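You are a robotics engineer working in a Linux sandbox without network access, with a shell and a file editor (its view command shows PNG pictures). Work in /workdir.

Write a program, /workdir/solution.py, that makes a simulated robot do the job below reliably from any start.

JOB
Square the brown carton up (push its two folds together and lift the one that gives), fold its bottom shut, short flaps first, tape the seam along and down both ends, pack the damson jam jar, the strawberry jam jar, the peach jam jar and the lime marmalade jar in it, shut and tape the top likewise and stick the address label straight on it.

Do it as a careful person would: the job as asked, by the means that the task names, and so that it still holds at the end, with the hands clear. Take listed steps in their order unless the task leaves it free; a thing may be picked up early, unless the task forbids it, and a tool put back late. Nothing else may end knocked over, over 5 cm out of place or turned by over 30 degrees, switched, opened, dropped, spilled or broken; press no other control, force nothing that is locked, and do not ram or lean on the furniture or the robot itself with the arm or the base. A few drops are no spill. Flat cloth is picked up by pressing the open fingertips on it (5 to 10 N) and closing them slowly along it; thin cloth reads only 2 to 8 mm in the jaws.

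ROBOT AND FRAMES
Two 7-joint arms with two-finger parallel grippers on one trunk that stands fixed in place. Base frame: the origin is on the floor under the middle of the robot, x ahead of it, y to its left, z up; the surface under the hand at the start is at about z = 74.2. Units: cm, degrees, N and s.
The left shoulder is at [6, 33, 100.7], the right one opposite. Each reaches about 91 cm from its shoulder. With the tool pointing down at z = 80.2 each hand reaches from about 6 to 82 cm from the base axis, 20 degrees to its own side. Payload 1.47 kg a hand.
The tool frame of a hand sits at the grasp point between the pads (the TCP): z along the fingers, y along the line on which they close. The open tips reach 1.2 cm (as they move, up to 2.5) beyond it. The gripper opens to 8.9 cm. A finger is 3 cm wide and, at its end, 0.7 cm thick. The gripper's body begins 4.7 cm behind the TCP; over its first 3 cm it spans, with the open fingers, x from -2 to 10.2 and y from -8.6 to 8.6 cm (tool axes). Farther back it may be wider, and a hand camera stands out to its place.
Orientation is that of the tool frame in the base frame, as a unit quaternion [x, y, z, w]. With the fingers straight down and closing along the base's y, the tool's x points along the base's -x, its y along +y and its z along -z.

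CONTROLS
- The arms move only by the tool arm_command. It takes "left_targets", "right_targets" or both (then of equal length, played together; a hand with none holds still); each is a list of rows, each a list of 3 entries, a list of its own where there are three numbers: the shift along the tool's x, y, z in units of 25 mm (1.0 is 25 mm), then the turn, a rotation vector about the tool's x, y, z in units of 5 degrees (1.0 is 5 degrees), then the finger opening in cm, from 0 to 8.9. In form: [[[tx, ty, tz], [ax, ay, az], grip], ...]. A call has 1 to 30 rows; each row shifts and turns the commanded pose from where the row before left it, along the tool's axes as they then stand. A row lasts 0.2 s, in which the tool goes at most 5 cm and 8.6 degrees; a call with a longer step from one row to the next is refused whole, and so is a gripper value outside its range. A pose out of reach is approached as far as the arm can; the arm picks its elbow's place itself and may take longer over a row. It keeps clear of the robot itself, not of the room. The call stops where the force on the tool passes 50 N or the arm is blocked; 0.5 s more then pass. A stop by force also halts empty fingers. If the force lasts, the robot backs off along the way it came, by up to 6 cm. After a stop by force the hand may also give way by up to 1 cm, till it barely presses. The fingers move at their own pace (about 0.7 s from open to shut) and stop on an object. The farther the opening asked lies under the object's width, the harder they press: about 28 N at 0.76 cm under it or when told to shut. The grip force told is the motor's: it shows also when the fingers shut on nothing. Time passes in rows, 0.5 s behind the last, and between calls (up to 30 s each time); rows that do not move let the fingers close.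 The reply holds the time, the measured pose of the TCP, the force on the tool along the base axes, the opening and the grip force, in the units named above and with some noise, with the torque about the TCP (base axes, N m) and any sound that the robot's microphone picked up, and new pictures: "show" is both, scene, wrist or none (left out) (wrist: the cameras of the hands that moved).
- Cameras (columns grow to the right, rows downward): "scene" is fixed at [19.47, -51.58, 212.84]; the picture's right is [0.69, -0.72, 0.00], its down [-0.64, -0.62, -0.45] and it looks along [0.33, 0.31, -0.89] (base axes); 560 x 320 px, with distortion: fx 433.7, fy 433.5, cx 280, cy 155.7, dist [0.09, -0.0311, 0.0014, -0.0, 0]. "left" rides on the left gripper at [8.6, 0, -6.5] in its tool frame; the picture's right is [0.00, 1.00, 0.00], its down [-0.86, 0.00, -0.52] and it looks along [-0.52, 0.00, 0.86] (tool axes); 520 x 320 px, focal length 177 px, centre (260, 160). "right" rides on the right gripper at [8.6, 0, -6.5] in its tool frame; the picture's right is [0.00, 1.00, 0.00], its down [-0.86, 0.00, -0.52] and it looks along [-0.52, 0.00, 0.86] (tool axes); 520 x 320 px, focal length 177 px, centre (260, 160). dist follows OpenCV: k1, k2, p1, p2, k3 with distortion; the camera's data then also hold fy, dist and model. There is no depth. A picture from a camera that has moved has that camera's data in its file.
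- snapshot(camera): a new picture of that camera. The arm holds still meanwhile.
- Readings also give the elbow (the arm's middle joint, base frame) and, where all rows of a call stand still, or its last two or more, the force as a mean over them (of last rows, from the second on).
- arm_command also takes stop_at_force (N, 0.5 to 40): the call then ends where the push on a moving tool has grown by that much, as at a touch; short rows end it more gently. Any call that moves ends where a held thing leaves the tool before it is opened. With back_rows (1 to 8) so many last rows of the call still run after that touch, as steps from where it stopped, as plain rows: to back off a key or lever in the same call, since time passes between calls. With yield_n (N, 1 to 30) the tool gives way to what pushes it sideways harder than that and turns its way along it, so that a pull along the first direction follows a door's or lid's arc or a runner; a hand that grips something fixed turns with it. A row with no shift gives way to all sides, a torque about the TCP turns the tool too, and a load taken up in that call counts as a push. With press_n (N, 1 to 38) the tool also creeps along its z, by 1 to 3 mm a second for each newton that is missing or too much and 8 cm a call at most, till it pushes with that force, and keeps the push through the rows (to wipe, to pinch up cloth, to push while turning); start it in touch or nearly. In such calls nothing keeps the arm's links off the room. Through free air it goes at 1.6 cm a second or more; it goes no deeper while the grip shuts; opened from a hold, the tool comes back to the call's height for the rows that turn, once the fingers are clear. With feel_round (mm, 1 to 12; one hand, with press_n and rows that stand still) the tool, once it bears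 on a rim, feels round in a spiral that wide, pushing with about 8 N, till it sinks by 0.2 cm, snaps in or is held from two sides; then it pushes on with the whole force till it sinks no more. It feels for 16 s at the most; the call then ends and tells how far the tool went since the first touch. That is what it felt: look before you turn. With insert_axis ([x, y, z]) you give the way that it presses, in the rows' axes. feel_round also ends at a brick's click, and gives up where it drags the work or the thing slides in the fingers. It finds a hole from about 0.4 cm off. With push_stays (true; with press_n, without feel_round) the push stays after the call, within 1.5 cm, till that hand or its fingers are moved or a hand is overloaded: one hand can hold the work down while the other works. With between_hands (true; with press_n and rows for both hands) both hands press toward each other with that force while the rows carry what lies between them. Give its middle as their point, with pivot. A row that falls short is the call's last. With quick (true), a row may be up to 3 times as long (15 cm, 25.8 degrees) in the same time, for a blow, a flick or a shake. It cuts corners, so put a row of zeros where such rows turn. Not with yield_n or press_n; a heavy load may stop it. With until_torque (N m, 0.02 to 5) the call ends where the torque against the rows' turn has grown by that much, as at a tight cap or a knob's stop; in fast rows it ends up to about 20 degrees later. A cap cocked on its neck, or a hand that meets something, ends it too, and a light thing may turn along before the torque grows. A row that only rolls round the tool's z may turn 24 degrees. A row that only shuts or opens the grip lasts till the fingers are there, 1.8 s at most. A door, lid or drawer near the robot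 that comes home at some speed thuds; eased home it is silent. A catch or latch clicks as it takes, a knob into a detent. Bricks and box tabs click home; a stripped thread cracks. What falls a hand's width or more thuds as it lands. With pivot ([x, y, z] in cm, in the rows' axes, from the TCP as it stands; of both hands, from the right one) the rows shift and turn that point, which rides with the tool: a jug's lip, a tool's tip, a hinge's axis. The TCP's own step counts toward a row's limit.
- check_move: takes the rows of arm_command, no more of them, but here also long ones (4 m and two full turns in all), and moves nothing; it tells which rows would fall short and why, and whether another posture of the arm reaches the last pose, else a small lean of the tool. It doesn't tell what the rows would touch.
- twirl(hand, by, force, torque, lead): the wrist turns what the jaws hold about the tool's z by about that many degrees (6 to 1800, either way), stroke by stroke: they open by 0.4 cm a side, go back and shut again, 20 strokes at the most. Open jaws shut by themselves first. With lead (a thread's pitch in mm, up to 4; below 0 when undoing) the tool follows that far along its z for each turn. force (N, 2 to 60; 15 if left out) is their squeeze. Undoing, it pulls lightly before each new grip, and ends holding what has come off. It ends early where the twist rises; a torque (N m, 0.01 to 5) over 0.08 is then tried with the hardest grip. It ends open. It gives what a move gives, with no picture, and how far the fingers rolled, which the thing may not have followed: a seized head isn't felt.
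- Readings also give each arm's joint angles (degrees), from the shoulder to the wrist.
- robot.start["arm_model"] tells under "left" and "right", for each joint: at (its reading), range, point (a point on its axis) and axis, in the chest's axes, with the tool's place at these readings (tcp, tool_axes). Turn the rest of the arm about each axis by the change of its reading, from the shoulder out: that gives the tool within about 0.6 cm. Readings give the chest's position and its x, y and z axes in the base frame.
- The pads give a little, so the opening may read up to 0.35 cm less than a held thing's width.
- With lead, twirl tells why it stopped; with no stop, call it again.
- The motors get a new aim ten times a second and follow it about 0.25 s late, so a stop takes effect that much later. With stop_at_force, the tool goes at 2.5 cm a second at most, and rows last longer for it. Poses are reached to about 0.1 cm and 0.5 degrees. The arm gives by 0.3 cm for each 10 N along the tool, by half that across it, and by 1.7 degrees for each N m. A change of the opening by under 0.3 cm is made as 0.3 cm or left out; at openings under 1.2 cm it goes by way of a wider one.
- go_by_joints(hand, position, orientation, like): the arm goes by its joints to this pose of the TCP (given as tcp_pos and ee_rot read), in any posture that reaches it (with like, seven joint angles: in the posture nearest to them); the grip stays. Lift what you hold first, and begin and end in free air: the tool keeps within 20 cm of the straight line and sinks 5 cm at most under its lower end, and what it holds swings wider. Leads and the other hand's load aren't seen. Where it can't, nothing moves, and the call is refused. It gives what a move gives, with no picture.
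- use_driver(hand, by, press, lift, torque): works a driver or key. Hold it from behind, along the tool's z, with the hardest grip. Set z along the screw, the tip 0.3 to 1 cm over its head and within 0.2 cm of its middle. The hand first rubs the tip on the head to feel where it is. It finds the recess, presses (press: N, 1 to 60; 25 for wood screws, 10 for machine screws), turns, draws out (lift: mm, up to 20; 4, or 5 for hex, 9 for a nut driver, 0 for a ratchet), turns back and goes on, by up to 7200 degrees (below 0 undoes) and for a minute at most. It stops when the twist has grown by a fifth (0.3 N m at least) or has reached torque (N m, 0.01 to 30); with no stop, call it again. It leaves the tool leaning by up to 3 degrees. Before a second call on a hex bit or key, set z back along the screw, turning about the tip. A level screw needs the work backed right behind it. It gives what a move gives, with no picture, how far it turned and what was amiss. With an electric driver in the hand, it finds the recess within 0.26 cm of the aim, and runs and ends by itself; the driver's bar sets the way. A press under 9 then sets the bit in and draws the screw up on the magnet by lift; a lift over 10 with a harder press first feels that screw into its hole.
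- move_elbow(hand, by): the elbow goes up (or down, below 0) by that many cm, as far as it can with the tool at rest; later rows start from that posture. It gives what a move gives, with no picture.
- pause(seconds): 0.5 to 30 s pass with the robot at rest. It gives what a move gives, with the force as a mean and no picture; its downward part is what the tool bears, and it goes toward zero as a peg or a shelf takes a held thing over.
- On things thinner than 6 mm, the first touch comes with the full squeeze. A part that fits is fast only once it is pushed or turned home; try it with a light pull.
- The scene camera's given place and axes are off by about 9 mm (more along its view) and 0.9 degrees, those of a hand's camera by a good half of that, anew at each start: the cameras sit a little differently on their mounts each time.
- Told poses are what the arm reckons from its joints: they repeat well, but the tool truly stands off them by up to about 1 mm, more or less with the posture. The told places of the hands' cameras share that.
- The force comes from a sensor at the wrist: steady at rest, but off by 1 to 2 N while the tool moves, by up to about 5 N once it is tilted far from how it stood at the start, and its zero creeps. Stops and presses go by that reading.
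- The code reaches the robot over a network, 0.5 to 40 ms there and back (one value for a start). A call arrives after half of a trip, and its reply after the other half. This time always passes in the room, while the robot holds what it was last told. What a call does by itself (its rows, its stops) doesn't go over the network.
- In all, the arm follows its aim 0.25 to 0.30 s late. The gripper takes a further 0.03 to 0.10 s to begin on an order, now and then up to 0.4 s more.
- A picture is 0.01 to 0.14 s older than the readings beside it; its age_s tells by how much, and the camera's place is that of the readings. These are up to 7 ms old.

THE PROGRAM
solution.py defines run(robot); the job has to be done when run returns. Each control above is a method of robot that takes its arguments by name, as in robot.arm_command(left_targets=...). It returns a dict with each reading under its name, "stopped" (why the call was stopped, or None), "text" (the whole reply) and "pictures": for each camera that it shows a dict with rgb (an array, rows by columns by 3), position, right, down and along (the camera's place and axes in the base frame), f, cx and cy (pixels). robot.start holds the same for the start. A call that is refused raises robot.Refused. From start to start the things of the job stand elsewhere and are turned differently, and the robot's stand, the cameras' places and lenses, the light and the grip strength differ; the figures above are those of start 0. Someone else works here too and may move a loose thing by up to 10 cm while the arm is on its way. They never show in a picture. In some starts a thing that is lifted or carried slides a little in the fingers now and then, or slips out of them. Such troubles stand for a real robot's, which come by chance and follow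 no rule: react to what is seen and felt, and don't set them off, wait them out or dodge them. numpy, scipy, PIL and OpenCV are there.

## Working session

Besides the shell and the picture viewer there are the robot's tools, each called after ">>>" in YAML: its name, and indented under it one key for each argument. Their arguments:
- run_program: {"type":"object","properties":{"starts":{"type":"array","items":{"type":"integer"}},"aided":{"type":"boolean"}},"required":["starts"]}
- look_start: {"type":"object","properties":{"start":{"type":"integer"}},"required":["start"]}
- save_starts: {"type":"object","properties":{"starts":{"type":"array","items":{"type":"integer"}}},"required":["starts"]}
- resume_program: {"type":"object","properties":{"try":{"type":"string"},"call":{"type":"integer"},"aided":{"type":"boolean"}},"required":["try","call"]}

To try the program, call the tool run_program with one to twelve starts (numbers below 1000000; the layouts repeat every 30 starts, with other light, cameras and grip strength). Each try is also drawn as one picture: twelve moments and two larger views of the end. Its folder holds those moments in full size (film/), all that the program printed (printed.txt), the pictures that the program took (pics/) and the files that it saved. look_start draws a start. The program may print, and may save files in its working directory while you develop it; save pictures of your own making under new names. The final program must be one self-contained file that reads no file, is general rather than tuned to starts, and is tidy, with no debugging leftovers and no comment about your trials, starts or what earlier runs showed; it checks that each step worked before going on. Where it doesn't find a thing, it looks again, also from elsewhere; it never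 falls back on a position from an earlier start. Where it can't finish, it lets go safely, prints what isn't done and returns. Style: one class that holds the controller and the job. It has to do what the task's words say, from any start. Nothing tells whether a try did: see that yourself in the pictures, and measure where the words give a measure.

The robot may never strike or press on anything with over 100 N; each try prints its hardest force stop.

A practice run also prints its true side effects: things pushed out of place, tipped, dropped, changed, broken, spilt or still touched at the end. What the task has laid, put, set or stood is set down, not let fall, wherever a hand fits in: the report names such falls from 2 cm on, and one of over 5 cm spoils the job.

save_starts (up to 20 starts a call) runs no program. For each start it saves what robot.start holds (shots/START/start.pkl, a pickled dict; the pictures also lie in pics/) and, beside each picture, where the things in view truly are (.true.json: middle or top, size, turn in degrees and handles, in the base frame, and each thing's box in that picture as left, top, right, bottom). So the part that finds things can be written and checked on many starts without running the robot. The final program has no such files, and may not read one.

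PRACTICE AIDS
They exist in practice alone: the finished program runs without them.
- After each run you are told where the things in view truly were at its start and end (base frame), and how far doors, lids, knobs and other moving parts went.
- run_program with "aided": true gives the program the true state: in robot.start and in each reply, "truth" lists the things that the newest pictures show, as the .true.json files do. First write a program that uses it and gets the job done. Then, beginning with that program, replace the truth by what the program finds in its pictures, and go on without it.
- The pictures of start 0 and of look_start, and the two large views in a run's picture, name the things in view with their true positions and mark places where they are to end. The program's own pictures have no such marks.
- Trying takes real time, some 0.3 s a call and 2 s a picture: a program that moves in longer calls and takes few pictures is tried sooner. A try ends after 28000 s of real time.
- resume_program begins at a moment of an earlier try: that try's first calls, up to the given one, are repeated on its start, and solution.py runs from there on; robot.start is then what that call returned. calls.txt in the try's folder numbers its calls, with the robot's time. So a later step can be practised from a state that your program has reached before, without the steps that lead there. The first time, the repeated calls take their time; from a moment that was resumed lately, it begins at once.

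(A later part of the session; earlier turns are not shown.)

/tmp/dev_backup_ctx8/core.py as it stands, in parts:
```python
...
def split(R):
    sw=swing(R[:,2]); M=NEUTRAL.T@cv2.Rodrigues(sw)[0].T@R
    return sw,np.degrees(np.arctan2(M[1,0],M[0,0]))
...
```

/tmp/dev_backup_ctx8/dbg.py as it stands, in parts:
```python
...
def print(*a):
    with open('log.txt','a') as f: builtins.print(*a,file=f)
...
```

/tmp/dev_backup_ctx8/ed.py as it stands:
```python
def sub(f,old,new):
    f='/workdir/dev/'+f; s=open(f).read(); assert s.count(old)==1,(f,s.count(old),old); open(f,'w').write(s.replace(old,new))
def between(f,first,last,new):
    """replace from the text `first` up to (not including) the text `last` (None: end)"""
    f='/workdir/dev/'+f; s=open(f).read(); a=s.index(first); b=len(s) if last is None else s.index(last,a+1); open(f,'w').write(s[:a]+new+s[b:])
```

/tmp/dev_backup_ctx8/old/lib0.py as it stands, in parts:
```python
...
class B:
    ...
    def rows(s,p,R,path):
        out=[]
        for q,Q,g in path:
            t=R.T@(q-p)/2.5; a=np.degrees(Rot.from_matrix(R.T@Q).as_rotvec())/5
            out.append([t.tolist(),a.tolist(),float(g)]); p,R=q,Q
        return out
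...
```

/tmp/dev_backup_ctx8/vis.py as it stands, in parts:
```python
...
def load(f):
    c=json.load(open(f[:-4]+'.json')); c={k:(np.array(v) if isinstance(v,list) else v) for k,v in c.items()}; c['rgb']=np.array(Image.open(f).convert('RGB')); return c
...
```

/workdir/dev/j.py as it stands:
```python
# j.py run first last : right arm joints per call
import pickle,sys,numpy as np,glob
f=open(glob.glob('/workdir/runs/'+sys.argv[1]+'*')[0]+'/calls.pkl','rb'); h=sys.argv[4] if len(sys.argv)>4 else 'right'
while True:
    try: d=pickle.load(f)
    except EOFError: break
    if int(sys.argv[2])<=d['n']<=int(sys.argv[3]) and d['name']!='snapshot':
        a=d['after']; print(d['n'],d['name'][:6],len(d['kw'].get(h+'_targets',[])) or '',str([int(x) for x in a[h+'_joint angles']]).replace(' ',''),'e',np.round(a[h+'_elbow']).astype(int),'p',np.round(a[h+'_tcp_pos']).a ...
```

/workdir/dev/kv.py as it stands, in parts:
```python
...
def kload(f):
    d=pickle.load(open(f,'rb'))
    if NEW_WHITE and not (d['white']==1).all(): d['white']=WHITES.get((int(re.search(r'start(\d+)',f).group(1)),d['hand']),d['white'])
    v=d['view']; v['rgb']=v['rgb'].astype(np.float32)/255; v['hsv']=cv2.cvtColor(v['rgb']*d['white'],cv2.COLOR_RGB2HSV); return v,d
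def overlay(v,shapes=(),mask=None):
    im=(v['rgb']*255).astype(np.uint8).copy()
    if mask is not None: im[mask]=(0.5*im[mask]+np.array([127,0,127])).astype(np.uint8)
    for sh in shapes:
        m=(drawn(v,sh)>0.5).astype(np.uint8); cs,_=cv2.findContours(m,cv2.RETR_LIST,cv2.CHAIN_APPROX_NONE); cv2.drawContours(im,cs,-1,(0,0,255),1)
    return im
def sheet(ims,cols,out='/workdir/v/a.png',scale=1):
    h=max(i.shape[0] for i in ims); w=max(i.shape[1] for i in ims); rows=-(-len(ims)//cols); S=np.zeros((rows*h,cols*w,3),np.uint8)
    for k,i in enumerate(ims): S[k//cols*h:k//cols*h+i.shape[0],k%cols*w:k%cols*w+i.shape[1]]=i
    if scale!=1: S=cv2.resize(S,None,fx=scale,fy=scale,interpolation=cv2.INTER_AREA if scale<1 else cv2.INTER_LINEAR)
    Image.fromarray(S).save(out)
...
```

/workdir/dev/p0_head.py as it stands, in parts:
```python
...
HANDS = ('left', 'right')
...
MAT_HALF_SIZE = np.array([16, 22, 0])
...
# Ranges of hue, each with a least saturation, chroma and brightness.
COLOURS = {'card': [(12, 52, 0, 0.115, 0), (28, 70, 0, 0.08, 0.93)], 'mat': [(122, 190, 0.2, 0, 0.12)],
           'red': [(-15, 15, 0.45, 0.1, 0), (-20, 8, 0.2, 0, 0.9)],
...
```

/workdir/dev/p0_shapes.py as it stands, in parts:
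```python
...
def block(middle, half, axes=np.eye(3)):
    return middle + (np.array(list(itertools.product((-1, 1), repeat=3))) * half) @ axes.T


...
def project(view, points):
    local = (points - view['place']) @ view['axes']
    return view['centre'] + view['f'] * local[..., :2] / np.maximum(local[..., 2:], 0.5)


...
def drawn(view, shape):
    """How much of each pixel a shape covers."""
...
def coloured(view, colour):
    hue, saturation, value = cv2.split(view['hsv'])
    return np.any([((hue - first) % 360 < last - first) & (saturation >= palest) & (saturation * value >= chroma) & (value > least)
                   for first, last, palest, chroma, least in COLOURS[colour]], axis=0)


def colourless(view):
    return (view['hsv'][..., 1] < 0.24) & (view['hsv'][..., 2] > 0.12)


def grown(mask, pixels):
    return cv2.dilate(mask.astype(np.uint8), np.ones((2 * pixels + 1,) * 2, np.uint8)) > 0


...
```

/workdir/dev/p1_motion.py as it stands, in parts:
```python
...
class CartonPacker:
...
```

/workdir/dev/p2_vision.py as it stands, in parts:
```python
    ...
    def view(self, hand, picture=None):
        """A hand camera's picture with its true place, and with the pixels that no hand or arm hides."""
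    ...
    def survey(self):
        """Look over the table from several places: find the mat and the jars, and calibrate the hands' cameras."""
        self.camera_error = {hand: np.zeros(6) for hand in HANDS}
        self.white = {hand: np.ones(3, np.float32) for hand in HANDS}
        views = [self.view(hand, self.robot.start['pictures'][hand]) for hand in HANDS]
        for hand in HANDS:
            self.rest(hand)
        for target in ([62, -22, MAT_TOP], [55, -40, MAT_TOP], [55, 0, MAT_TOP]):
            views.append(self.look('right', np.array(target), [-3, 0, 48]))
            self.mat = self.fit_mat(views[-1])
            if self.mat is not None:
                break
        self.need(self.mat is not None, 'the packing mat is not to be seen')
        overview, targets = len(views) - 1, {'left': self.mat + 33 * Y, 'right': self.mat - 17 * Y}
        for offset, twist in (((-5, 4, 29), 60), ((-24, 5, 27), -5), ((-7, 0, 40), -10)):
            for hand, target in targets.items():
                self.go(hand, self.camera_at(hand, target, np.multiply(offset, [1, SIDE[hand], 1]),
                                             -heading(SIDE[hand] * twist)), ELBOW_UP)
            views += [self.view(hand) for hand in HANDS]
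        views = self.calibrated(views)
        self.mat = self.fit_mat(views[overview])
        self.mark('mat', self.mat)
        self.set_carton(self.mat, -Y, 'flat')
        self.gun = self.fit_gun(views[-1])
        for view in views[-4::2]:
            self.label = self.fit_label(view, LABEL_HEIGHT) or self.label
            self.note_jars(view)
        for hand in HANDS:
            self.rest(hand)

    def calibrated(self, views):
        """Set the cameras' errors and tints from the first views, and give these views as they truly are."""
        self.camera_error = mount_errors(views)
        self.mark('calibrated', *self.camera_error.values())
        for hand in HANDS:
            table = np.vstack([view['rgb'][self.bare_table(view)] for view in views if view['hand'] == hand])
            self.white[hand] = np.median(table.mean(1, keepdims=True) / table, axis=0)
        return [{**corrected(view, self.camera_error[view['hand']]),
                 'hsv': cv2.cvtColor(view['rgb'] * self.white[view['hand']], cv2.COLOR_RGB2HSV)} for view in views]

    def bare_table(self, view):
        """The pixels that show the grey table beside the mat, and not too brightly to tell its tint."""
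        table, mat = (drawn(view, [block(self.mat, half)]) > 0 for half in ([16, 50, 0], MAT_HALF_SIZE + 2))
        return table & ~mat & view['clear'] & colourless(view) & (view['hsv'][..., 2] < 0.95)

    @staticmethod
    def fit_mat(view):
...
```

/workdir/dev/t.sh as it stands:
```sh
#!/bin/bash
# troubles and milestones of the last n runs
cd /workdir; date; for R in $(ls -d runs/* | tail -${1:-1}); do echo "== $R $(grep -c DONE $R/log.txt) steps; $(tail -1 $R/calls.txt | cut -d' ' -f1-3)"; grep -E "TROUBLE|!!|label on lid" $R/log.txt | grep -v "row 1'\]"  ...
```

```bash
cd /workdir; dev/t.sh 8 190 8; grep -h -A6 " swivelled " runs/076*/log.txt | grep "carton fit" | cut -c1-60; cat > /tmp/a.py <<'E'
exec(open('dev/kv.py').read())
ims=[]
for f in sorted(glob.glob('runs/076_start173/k*_right.pkl'))[1:3]:
    v,d=kload(f); ims+=[overlay(v),overlay(v,mask=coloured(v,'mat'))]
    for p in ([47,-33],[73,-33],[73,0],[46,0]): print(np.round(v['hsv'][tuple(np.int32(project(v,np.r_[p,74.2]))[::-1])],2),end=' ')
    print()
sheet(ims,2)
E
python3 /tmp/a.py
```

```text
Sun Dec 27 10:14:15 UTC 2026
== runs/076_start156 13 steps; 588 1121.1 s
  !! 503 go_by_joints the robot refused a move (it found no way there; nothing moved)
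584 label on lid [-0.31  0.02] 0.81
== runs/076_start160 13 steps; 609 1120.8 s
367 TROUBLE the lime marmalade jar is out of reach
604 label on lid [-0.02 -0.16] -0.42
  (+1 alike)
== runs/076_start162 13 steps; 603 1126.1 s
  !! 522 go_by_joints the robot refused a move (it found no way there; nothing moved)
599 label on lid [-0.19  0.11] 0.04
== runs/076_start164 13 steps; 576 1058.2 s
571 label on lid [-0.12  0.14] 0.27
== runs/076_start170 13 steps; 638 1200.0 s
381 TROUBLE the fingers missed the lime marmalade jar
  !! 414 stopped in row 4 (right hand): the held thing left the tool [] [[-7, -29, 1, 118, 0, 90, -6], [20, 38, 16, 78, -11, 64, 6]]
415 TROUBLE the lime marmalade jar slipped out of the fingers
  !! 555 go_by_joints the robot refused a move (it found no way there; nothing moved)
634 label on lid [-0.22  0.05] -0.33
== runs/076_start171 13 steps; 616 1157.8 s
311 TROUBLE the fingers missed the damson jam jar
  !! 536 go_by_joints the robot refused a move (it found no way there; nothing moved)
612 label on lid [-0.69  0.09] 2.62
== runs/076_start173 0 steps; 63 74.6 s
10 TROUBLE the packing mat is not to be seen
  (+4 alike)
Stopped because the packing mat is not to be seen. Not done: looking the table over, finding the jar
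== runs/076_start178 13 steps; 807 1425.4 s
  !! 140 stopped in row 14 (right hand): the held thing left the tool [] [[42, 42, 6, 88, 6, -2, -12], [-23, 15, 0, 87, 19, 52, 25]]
140 TROUBLE the tape gun slipped out of the fingers
  !! 155 stopped in row 2 (right hand): the force on the tool passed its limit at 52 N (the readings are from after the [] [[42, 42, 6, 87, 6, -2, -12], [15, 30, -32, 114, -48, 7, 85]]
155 TROUBLE hard stop
171 TROUBLE the fingers came down on the tape gun
  !! 292 go_by_joints the robot refused a move (it found no way there; nothing moved)
  !! 297 stopped in row 6 (left hand): the arm was blocked (hand on the other arm); the commanded pose is now the measu [] [[33, 26, 22, 90, 42, 28, -36], [0, -9, 3, 106, 0, 64, 7]]
297 TROUBLE hard stop
235 carton fit on flaps [ 53.73 -14.23 -85.93  -0.01  90.   
232 carton fit on flaps [ 57.99 -14.23 -85.36  -0.3   90.   
259 carton fit on flaps [ 57.9  -20.91 -87.31  -0.14  90.   
253 carton fit on flaps [ 57.24 -17.89 -85.49  -0.1   90.   
242 carton fit on flaps [ 63.22 -28.69 -87.03  -0.26  90.   
243 carton fit on flaps [ 57.6  -19.01 -87.25  -0.06  90.   
291 carton fit on flaps [ 64.19 -30.15 -53.    -1.04  90.   
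456 carton fit on flaps [ 63.02 -30.1  -87.22  -0.52  90.   
[27.44  0.57  0.89] [116.     0.31   0.38] [114.55   0.3    0.29] [122.22   0.38   0.28] 
[32.09  0.51  0.99] [116.47   0.29   0.46] [111.43   0.31   0.36] [123.87   0.36   0.34] 
```

View /workdir/v/a.png

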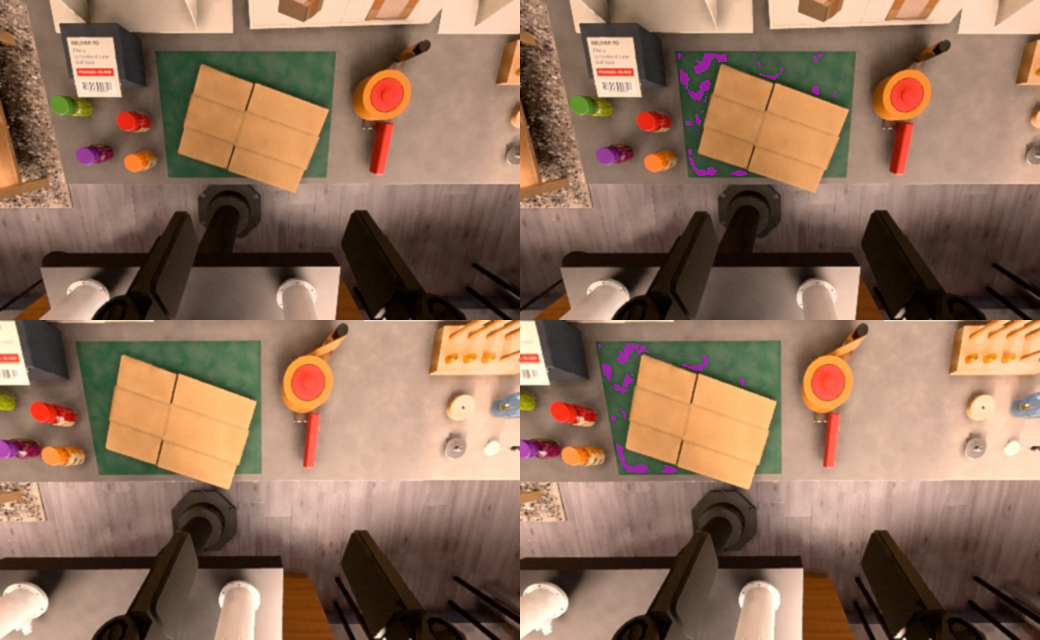

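>>> save_starts:
  starts: [1001,1002,1003,1004,1005,1006,1007,1008,1009,1010,1011,1012,1013,1014,1015,1016,1017,1018,1019,1020]

```text
shots/1001: start.pkl, pics/000_scene.true.json, pics/000_right.true.json, pics/000_left.true.json
shots/1002: start.pkl, pics/000_scene.true.json, pics/000_right.true.json, pics/000_left.true.json
shots/1003: start.pkl, pics/000_scene.true.json, pics/000_right.true.json, pics/000_left.true.json
shots/1004: start.pkl, pics/000_scene.true.json, pics/000_right.true.json, pics/000_left.true.json
shots/1005: start.pkl, pics/000_scene.true.json, pics/000_right.true.json, pics/000_left.true.json
shots/1006: start.pkl, pics/000_scene.true.json, pics/000_right.true.json, pics/000_left.true.json
shots/1007: start.pkl, pics/000_scene.true.json, pics/000_right.true.json, pics/000_left.true.json
shots/1008: start.pkl, pics/000_scene.true.json, pics/000_right.true.json, pics/000_left.true.json
shots/1009: start.pkl, pics/000_scene.true.json, pics/000_right.true.json, pics/000_left.true.json
shots/1010: start.pkl, pics/000_scene.true.json, pics/000_right.true.json, pics/000_left.true.json
shots/1011: start.pkl, pics/000_scene.true.json, pics/000_right.true.json, pics/000_left.true.json
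shots/1012: start.pkl, pics/000_scene.true.json, pics/000_right.true.json, pics/000_left.true.json
shots/1013: start.pkl, pics/000_scene.true.json, pics/000_right.true.json, pics/000_left.true.json
shots/1014: start.pkl, pics/000_scene.true.json, pics/000_right.true.json, pics/000_left.true.json
shots/1015: start.pkl, pics/000_scene.true.json, pics/000_right.true.json, pics/000_left.true.json
shots/1016: start.pkl, pics/000_scene.true.json, pics/000_right.true.json, pics/000_left.true.json
shots/1017: start.pkl, pics/000_scene.true.json, pics/000_right.true.json, pics/000_left.true.json
shots/1018: start.pkl, pics/000_scene.true.json, pics/000_right.true.json, pics/000_left.true.json
shots/1019: start.pkl, pics/000_scene.true.json, pics/000_right.true.json, pics/000_left.true.json
shots/1020: start.pkl, pics/000_scene.true.json, pics/000_right.true.json, pics/000_left.true.json
```

>>> save_starts:
  starts: [1021,1022,1023,1024,1025,1026,1027,1028,1029,1030,1031,1032,1033,1034,1035,1036,1037,1038,1039,1040]

```text
shots/1021: start.pkl, pics/000_scene.true.json, pics/000_right.true.json, pics/000_left.true.json
shots/1022: start.pkl, pics/000_scene.true.json, pics/000_right.true.json, pics/000_left.true.json
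shots/1023: start.pkl, pics/000_scene.true.json, pics/000_right.true.json, pics/000_left.true.json
shots/1024: start.pkl, pics/000_scene.true.json, pics/000_right.true.json, pics/000_left.true.json
shots/1025: start.pkl, pics/000_scene.true.json, pics/000_right.true.json, pics/000_left.true.json
shots/1026: start.pkl, pics/000_scene.true.json, pics/000_right.true.json, pics/000_left.true.json
shots/1027: start.pkl, pics/000_scene.true.json, pics/000_right.true.json, pics/000_left.true.json
shots/1028: start.pkl, pics/000_scene.true.json, pics/000_right.true.json, pics/000_left.true.json
shots/1029: start.pkl, pics/000_scene.true.json, pics/000_right.true.json, pics/000_left.true.json
shots/1030: start.pkl, pics/000_scene.true.json, pics/000_right.true.json, pics/000_left.true.json
shots/1031: start.pkl, pics/000_scene.true.json, pics/000_right.true.json, pics/000_left.true.json
shots/1032: start.pkl, pics/000_scene.true.json, pics/000_right.true.json, pics/000_left.true.json
shots/1033: start.pkl, pics/000_scene.true.json, pics/000_right.true.json, pics/000_left.true.json
shots/1034: start.pkl, pics/000_scene.true.json, pics/000_right.true.json, pics/000_left.true.json
shots/1035: start.pkl, pics/000_scene.true.json, pics/000_right.true.json, pics/000_left.true.json
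shots/1036: start.pkl, pics/000_scene.true.json, pics/000_right.true.json, pics/000_left.true.json
shots/1037: start.pkl, pics/000_scene.true.json, pics/000_right.true.json, pics/000_left.true.json
shots/1038: start.pkl, pics/000_scene.true.json, pics/000_right.true.json, pics/000_left.true.json
shots/1039: start.pkl, pics/000_scene.true.json, pics/000_right.true.json, pics/000_left.true.json
shots/1040: start.pkl, pics/000_scene.true.json, pics/000_right.true.json, pics/000_left.true.json
```

>>> save_starts:
  starts: [1041,1042,1043,1044,1045,1046,1047,1048,1049,1050,1051,1052,1053,1054,1055,1056,1057,1058,1059,1060]

```text
shots/1041: start.pkl, pics/000_scene.true.json, pics/000_right.true.json, pics/000_left.true.json
shots/1042: start.pkl, pics/000_scene.true.json, pics/000_right.true.json, pics/000_left.true.json
shots/1043: start.pkl, pics/000_scene.true.json, pics/000_right.true.json, pics/000_left.true.json
shots/1044: start.pkl, pics/000_scene.true.json, pics/000_right.true.json, pics/000_left.true.json
shots/1045: start.pkl, pics/000_scene.true.json, pics/000_right.true.json, pics/000_left.true.json
shots/1046: start.pkl, pics/000_scene.true.json, pics/000_right.true.json, pics/000_left.true.json
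shots/1047: start.pkl, pics/000_scene.true.json, pics/000_right.true.json, pics/000_left.true.json
shots/1048: start.pkl, pics/000_scene.true.json, pics/000_right.true.json, pics/000_left.true.json
shots/1049: start.pkl, pics/000_scene.true.json, pics/000_right.true.json, pics/000_left.true.json
shots/1050: start.pkl, pics/000_scene.true.json, pics/000_right.true.json, pics/000_left.true.json
shots/1051: start.pkl, pics/000_scene.true.json, pics/000_right.true.json, pics/000_left.true.json
shots/1052: start.pkl, pics/000_scene.true.json, pics/000_right.true.json, pics/000_left.true.json
shots/1053: start.pkl, pics/000_scene.true.json, pics/000_right.true.json, pics/000_left.true.json
shots/1054: start.pkl, pics/000_scene.true.json, pics/000_right.true.json, pics/000_left.true.json
shots/1055: start.pkl, pics/000_scene.true.json, pics/000_right.true.json, pics/000_left.true.json
shots/1056: start.pkl, pics/000_scene.true.json, pics/000_right.true.json, pics/000_left.true.json
shots/1057: start.pkl, pics/000_scene.true.json, pics/000_right.true.json, pics/000_left.true.json
shots/1058: start.pkl, pics/000_scene.true.json, pics/000_right.true.json, pics/000_left.true.json
shots/1059: start.pkl, pics/000_scene.true.json, pics/000_right.true.json, pics/000_left.true.json
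shots/1060: start.pkl, pics/000_scene.true.json, pics/000_right.true.json, pics/000_left.true.json
```

```bash
cd /workdir; cat > /tmp/a.py <<'E'
exec(open('dev/kv.py').read())
M=pickle.load(open('dev/mats.pkl','rb')); rows=[]; ims=[]
def tint(px): return np.median(px.mean(1,keepdims=True)/np.maximum(px,0.01),axis=0)
def hsv(px,w): return cv2.cvtColor(np.float32(px*w)[None],cv2.COLOR_RGB2HSV)[0]
for D in sorted(glob.glob('shots/*/start.pkl')):
    n=int(D.split('/')[1]); st=pickle.load(open(D,'rb'))
    class Rb: start=st
    b=CartonPacker(Rb); b.camera_error={h:np.zeros(6) for h in HANDS}; b.white={h:np.ones(3,np.float32) for h in HANDS}
    mat=np.r_[np.array(M[n%30])[:2],74.2]
    for h in HANDS:
        v=b.view(h,st['pictures'][h]); val=v['hsv'][...,2]; ok=v['clear']&(val<0.95)&(val>0.12)
        table,m=(drawn(v,[block(mat,half)])>0 for half in ([16,50,0],MAT_HALF_SIZE+2))
        t=v['rgb'][table&~m&ok]
        if len(t)<3000: continue
        wt=tint(t); t2=t[hsv(t,wt)[:,1]<0.15]; wt2=tint(t2); w0=tint(v['rgb'][ok]); w1=tint(v['rgb'][ok&(v['hsv'][...,1]<0.35)])
        g=v['rgb'][(drawn(v,[block(mat,MAT_HALF_SIZE-1.5)])>0)&v['clear']]; H=hsv(g,wt2); g=g[(H[:,0]>90)&(H[:,0]<200)&(H[:,1]>0.15)]
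        if len(g)<500: continue
        q=lambda w:np.percentile(hsv(g,w)[:,0],[5,95])
        rows.append(np.r_[n,h=='right',np.median(hsv(t2,1)[:,1]),wt2,abs(wt-wt2).max(),abs(w0-wt2).max(),abs(w1-wt2).max(),q(1),q(w0),q(w1),q(wt2),np.percentile(hsv(g,wt2)[:,1:],10,axis=0),np.median(val[table&~m&v['clear']]),np.mean(val[table&~m&v['clear']]>0.95)])
R=np.array(rows); names='tablesat wr wg wb |wt-wt2| |w0| |w1| raw5 raw95 w0_5 w0_95 w1_5 w1_95 fin5 fin95 matsat matval tableval clipped'.split()
print(len(R))
for k,nm in enumerate(names): c=R[:,2+k]; print(nm,np.percentile(c,[0,3,50,97,100]),int(R[c.argmin(),0]),int(R[c.argmax(),0]))
E
python3 /tmp/a.py
```

```text
Traceback (most recent call last):
  File "/tmp/a.py", line 16, in <module>
    g=v['rgb'][(drawn(v,[block(mat,MAT_HALF_SIZE-1.5)])>0)&v['clear']]; H=hsv(g,wt2); g=g[(H[:,0]>90)&(H[:,0]<200)&(H[:,1]>0.15)]
                                                                          ~~~^^^^^^^
  File "/tmp/a.py", line 4, in hsv
    def hsv(px,w): return cv2.cvtColor(np.float32(px*w)[None],cv2.COLOR_RGB2HSV)[0]
                          ~~~~~~~~~~~~^^^^^^^^^^^^^^^^^^^^^^^^^^^^^^^^^^^^^^^^^^
cv2.error: OpenCV(4.12.0) /io/opencv/modules/imgproc/src/color.cpp:199: error: (-215:Assertion failed) !_src.empty() in function 'cvtColor'
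```

```bash
cd /workdir; sed -i "s/\&v\['clear'\]\]; H=hsv(g,wt2)/\&v['clear']]\n        if len(g)<500: continue\n        H=hsv(g,wt2)/" /tmp/a.py; python3 /tmp/a.py
```

```text
177
tablesat [0.01 0.02 0.09 0.2  0.28] 1058 1018
wr [0.86 0.89 0.96 1.03 1.05] 1018 1036
wg [0.97 0.99 1.   1.02 1.04] 1036 1008
wb [0.93 0.96 1.04 1.13 1.19] 1008 1018
|wt-wt2| [0.   0.   0.01 0.03 0.05] 1008 1021
|w0| [0.   0.   0.02 0.04 0.07] 1051 1040
|w1| [0.   0.01 0.03 0.06 0.09] 1034 1018
raw5 [ 69.55  86.57 119.54 153.55 166.75] 1018 1054
raw95 [132.5  137.28 152.85 170.97 182.6 ] 1018 1008
w0_5 [ 95.23 101.37 127.23 149.88 155.13] 1056 14
w0_95 [147.31 149.49 156.01 161.62 163.38] 15 14
w1_5 [ 95.11  99.17 125.06 147.79 154.24] 1056 14
w1_95 [145.72 147.79 154.28 160.54 162.52] 15 14
fin5 [ 97.33 104.87 130.62 151.11 157.15] 1056 1054
fin95 [152.89 154.85 158.73 163.18 171.  ] 15 1018
matsat [0.21 0.23 0.3  0.36 0.38] 1039 1004
matval [0.15 0.2  0.29 0.36 0.38] 1060 1052
tableval [0.24 0.34 0.49 0.65 0.72] 1038 18
clipped [0.   0.   0.01 0.11 0.23] 0 1018
```

```bash
cd /workdir; cat > /tmp/e.py <<'E'
exec(open('dev/ed.py').read())
sub('p0_shapes.py',"def grown(mask, pixels):",'''def whitening(pixels):
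    """The factors for red, green and blue that make most of some pixels grey, leaving out the darkest and the brightest."""
    pixels = pixels[(pixels.min(-1) > 0.1) & (pixels.max(-1) < 0.95)]
    return np.float32(np.median(pixels.mean(1, keepdims=True) / pixels, axis=0))


def grown(mask, pixels):''')
sub('p2_vision.py',"{hand: np.ones(3, np.float32) for hand in HANDS}","{hand: whitening(self.robot.start['pictures'][hand]['rgb'] / 255) for hand in HANDS}")
between('p2_vision.py',"            table = np.vstack([view['rgb'][self.bare","        return [{**corrected","""            self.white[hand] = whitening(np.vstack([view['rgb'][self.bare_table(view)] for view in views if view['hand'] == hand]))
""")
sub('p2_vision.py',"the grey table beside the mat, and not too brightly to tell its tint.","the grey table beside the mat.")
sub('p2_vision.py'," & colourless(view) & (view['hsv'][..., 2] < 0.95)\n\n    @st"," & colourless(view)\n\n    @st")
sub('p0_head.py',"'mat': [(122, 190","'mat': [(114, 190")
E
python3 /tmp/e.py; awk '$1>=132 && $1<=180' runs/076_start178/log.txt | grep -v " roll " | cut -c1-215; python3 dev/j.py 076_start178 136 158 | cut -c1-125;  awk '$1>=283 && $1<=312' runs/076_start178/log.txt | cut -c1-215
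```

```text
134 gun fit [ 71.81 -67.63   2.79] 0.92
136 at gun L[-4.9,-0.2,6.0] F[2.2,-0.1,16.3] w3.6 [42,42,6,87,6,-2,-12] R[32.2,-23.6,-10.3] F[0.5,-0.9,-1.5] w6.5 [-58,52,31,94,34,8,-80]
138 gun level L[-4.9,-0.2,6.0] F[2.3,-0.1,16.4] w3.6 [42,42,6,87,6,-2,-12] R[30.1,-26.0,10.7] F[0.7,-0.6,-5.8] w2.2 [-34,40,1,57,4,73,-34]
139 gun in hand [47.9   0.22  0.13] 0.98
140 TROUBLE the tape gun slipped out of the fingers L[-4.8,-0.3,6.4] F[-0.6,1.0,5.3] w3.6 [42,42,6,88,6,-2,-12] R[21.7,-13.2,21.4] F[0.5,-0.7,-1.4] w0.0 [-23,15,0,87,19,52,25] thud
144 carton fit on flaps [ 64.08 -29.93 -48.58  -0.09  90.    90.    90.  ] 0.98
148 gun fit [ 72.1  -51.44 -45.76] 0.88
150 gun fit [ 72.07 -51.29 -46.62] 0.85
154 gun fit [ 72.09 -51.26 -46.33] 0.92
155 TROUBLE hard stop L[-4.6,-0.0,7.0] F[2.0,0.1,4.9] w3.6 [42,42,6,87,6,-2,-12] R[18.3,-9.7,-2.1] F[1.7,-2.4,-4.6] w6.5 [15,30,-32,114,-48,7,85]
161 carton fit on flaps [ 64.52 -29.23 -44.28  -1.18  90.    90.    90.  ] 0.98
165 gun fit [ 72.08 -51.33 -46.27] 0.87
169 gun fit [ 72.05 -51.29 -46.31] 0.92
171 TROUBLE the fingers came down on the tape gun L[-4.5,-0.5,7.3] F[0.2,1.1,3.4] w3.6 [42,41,6,88,6,-3,-12] R[16.9,-12.1,-8.5] F[1.2,-2.0,-0.5] w6.5 [23,42,-42,113,-51,0,95]
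177 carton fit on flaps [ 64.53 -28.64 -42.53  -1.21  90.    90.    90.  ] 0.97
136 arm_co 2 [-58,52,31,94,34,8,-80] e [ 22 -54 115] p [ 67 -70  77] F [ 0 -1 -2] 
137 arm_co 1 [-58,52,31,94,34,8,-80] e [ 22 -54 115] p [ 67 -70  77] F [-1  0  0] 
138 arm_co 7 [-34,40,1,57,4,73,-34] e [ 25 -46 120] p [ 65 -70  99] F [ 0 -1 -6] 
140 arm_co 30 [-23,15,0,87,19,52,25] e [ 18 -38 128] p [ 68 -55 109] F [ 0 -1 -1] stopped in row 14 (right hand)
141 arm_co 1 [-23,15,0,86,19,53,25] e [ 18 -38 128] p [ 68 -55 109] F [ 0 -1 -1] 
142 go_by_  [-4,-13,0,102,0,90,-4] e [  4 -33 130] p [ 46 -36 114] F [ 0 -1  0] 
143 arm_co 8 [-11,14,-8,89,30,79,-64] e [ 18 -36 128] p [ 61 -40 105] F [ 0 -1 -1] 
145 arm_co 1 [-11,14,-8,86,30,82,-63] e [ 18 -36 128] p [ 61 -40 107] F [ 0  0 -1] 
146 go_by_  [-2,-13,-1,102,0,90,-4] e [  4 -33 130] p [ 46 -36 114] F [ 0  0 -1] 
147 arm_co 9 [-21,20,-16,95,29,47,-53] e [ 19 -40 126] p [ 61 -68  99] F [ 0 -1  0] 
149 arm_co 4 [-7,5,-13,115,17,35,-33] e [ 14 -35 129] p [ 61 -51  99] F [ 0 -1 -1] 
151 arm_co 2 [-7,2,-13,106,13,47,-28] e [ 12 -35 130] p [ 61 -52 107] F [ 0 -1 -2] 
152 go_by_  [-18,19,3,90,1,60,-15] e [ 20 -38 127] p [ 65 -49  99] F [ 0 -1  0] 
153 arm_co 10 [17,28,-34,115,-48,9,84] e [ 24 -30 124] p [ 67 -49  87] F [ 0 -6 16] 
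155 arm_co 2 [15,30,-32,114,-48,7,85] e [ 25 -31 124] p [ 68 -49  85] F [-1 -3 -5] stopped in row 2 (right hand):
156 arm_co 4 [12,11,-24,109,-35,28,63] e [ 16 -33 129] p [ 68 -49 103] F [ 0 -1 -1] 
157 arm_co 1 [12,11,-24,109,-35,28,63] e [ 17 -33 129] p [ 68 -49 103] F [ 0 -1 -1] 
158 arm_co 1 [12,8,-23,105,-31,33,59] e [ 15 -33 129] p [ 68 -49 107] F [ 0 -1 -1] 
284 on lid L[-8.2,-4.4,5.1] F[0.7,0.4,7.5] w0.0 [32,40,22,85,-48,21,133] R[8.2,4.4,5.4] F[-1.1,-0.3,7.3] w0.0 [-7,30,5,87,23,48,-65]
285 swivelled L[-8.0,-5.0,5.0] F[3.2,-0.7,6.0] w0.0 [25,42,30,86,-45,18,117] R[9.4,1.9,5.3] F[-1.3,2.2,6.2] w0.0 [-7,26,2,93,24,43,-59]
291 carton fit on flaps [ 64.19 -30.15 -53.    -1.04  90.    90.    90.  ] 0.95
297 TROUBLE hard stop L[-11.1,-12.7,17.3] F[-0.2,-0.1,-2.1] w0.0 [33,26,22,90,42,28,-36] R[-4.6,-5.8,25.9] F[0.2,-0.5,-0.8] w8.9 [0,-9,3,106,0,64,7]
308 carton fit on flaps [ 64.11 -30.17 -53.    -0.83  90.    20.93  59.79] 0.89
308 carton fit on flaps [ 64.19 -30.17 -53.14  -1.72  52.6    3.35  65.84] 0.76
308 carton fit on flaps [ 64.14 -30.11 -52.75  -1.17  87.92  58.75  60.64] 0.94
309 tape [0.56 0.62 0.55]
311 carton fit on flaps [ 64.23 -30.15 -53.    -0.99  90.    90.    90.  ] 0.95
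```

```bash
cd /workdir; awk '$1>=350 && $1<=400' runs/076_start160/log.txt | grep -E "lime|TROUBLE|jar (gripped|down)" | grep -v "lid " | cut -c1-150; awk '$1>=178 && $1<=283' runs/076_start178/log.txt | grep -E "TROUBLE|tape \[|gun fit|in hand|roll 1[12].* 3 0|half way|anchored" | cut -c1-130
```

```text
354 fit lime marmalade jar [82.04  8.79] 0.91
357 jar gripped L[-50.4,28.1,30.8] F[-0.2,0.1,-0.2] w6.2 [-8,-29,1,118,1,90,-6] R[-20.8,20.9,-2.8] F[-0.2,-0.7,-0.4] w5.0 [29,56,20,63,-19,62,-6]
360 jar down L[-50.4,28.1,30.8] F[-0.3,0.0,-0.3] w6.2 [-8,-29,1,118,1,90,-6] R[-4.4,-2.9,-1.6] F[0.3,-0.7,-2.0] w5.0 [-4,30,21,107,-1,51,-36]
367 TROUBLE the lime marmalade jar is out of reach L[-50.3,28.2,30.8] F[-0.1,0.5,-0.2] w6.2 [-8,-29,1,118,1,90,-6] R[-0.2,-24.1,33.6] F[0.1,-0.4,-0.8]
375 fit lime marmalade jar [80.45  9.93] 0.98
378 TROUBLE the lime marmalade jar is out of reach L[-50.5,27.7,31.6] F[-0.3,0.2,0.1] w8.9 [-5,-29,0,118,0,90,-5] R[0.1,-24.1,33.6] F[0.5,-0.3,-0.5] w
386 fit lime marmalade jar [71.69 29.46] 0.92
391 fit lime marmalade jar [71.57 29.3 ] 0.91
394 jar gripped L[-20.1,43.1,-2.8] F[-0.6,0.1,0.2] w5.0 [-1,48,6,75,-6,56,93] R[0.1,-24.1,33.6] F[0.0,-0.4,-0.6] w8.9 [-5,-13,0,102,0,90,-4]
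398 jar down L[-23.2,18.7,-2.8] F[-0.0,0.2,-1.9] w5.0 [-2,27,27,115,-19,40,13] R[0.1,-24.1,33.6] F[0.3,-0.4,-0.6] w8.9 [-5,-13,0,102,0,90,-4]
181 gun fit [ 72.13 -51.29 -46.38] 0.87
185 gun fit [ 72.09 -51.33 -46.18] 0.92
187 TROUBLE the fingers came down on the tape gun L[-4.1,-1.0,7.5] F[-2.1,0.5,4.0] w3.6 [42,41,6,88,6,-3,-12] R[17.0,-13.1,-8.4] F
197 gun fit [ 72.08 -51.31 -46.46] 0.88
201 gun fit [ 72.06 -51.33 -46.33] 0.92
203 TROUBLE the fingers came down on the tape gun L[-4.1,-1.1,7.7] F[-0.1,0.4,2.7] w3.6 [42,41,7,88,6,-3,-12] R[16.9,-12.9,-8.4] F
203 TROUBLE the fingers came down on the tape gun L[-4.1,-1.1,7.7] F[-0.1,0.4,2.7] w3.6 [42,41,7,88,6,-3,-12] R[16.9,-12.9,-8.4] F
213 gun fit [ 72.03 -51.35 -46.6 ] 0.87
217 gun fit [ 72.08 -51.21 -46.34] 0.92
219 TROUBLE the fingers came down on the tape gun L[-63.1,30.0,24.9] F[-0.2,0.1,-0.2] w8.8 [-7,-29,1,119,0,90,-6] R[16.9,-13.0,-8.
227 gun fit [ 72.09 -51.33 -46.51] 0.88
231 gun fit [ 72.06 -51.3  -46.52] 0.92
244 gun fit [ 71.79 -67.73   2.63] 0.87
251 tape [0.49 0.61 0.58]
255 tape [0.17 0.57 0.55 0.61 0.52 0.56 0.36]
259 tape [0.   0.01 0.02]
```

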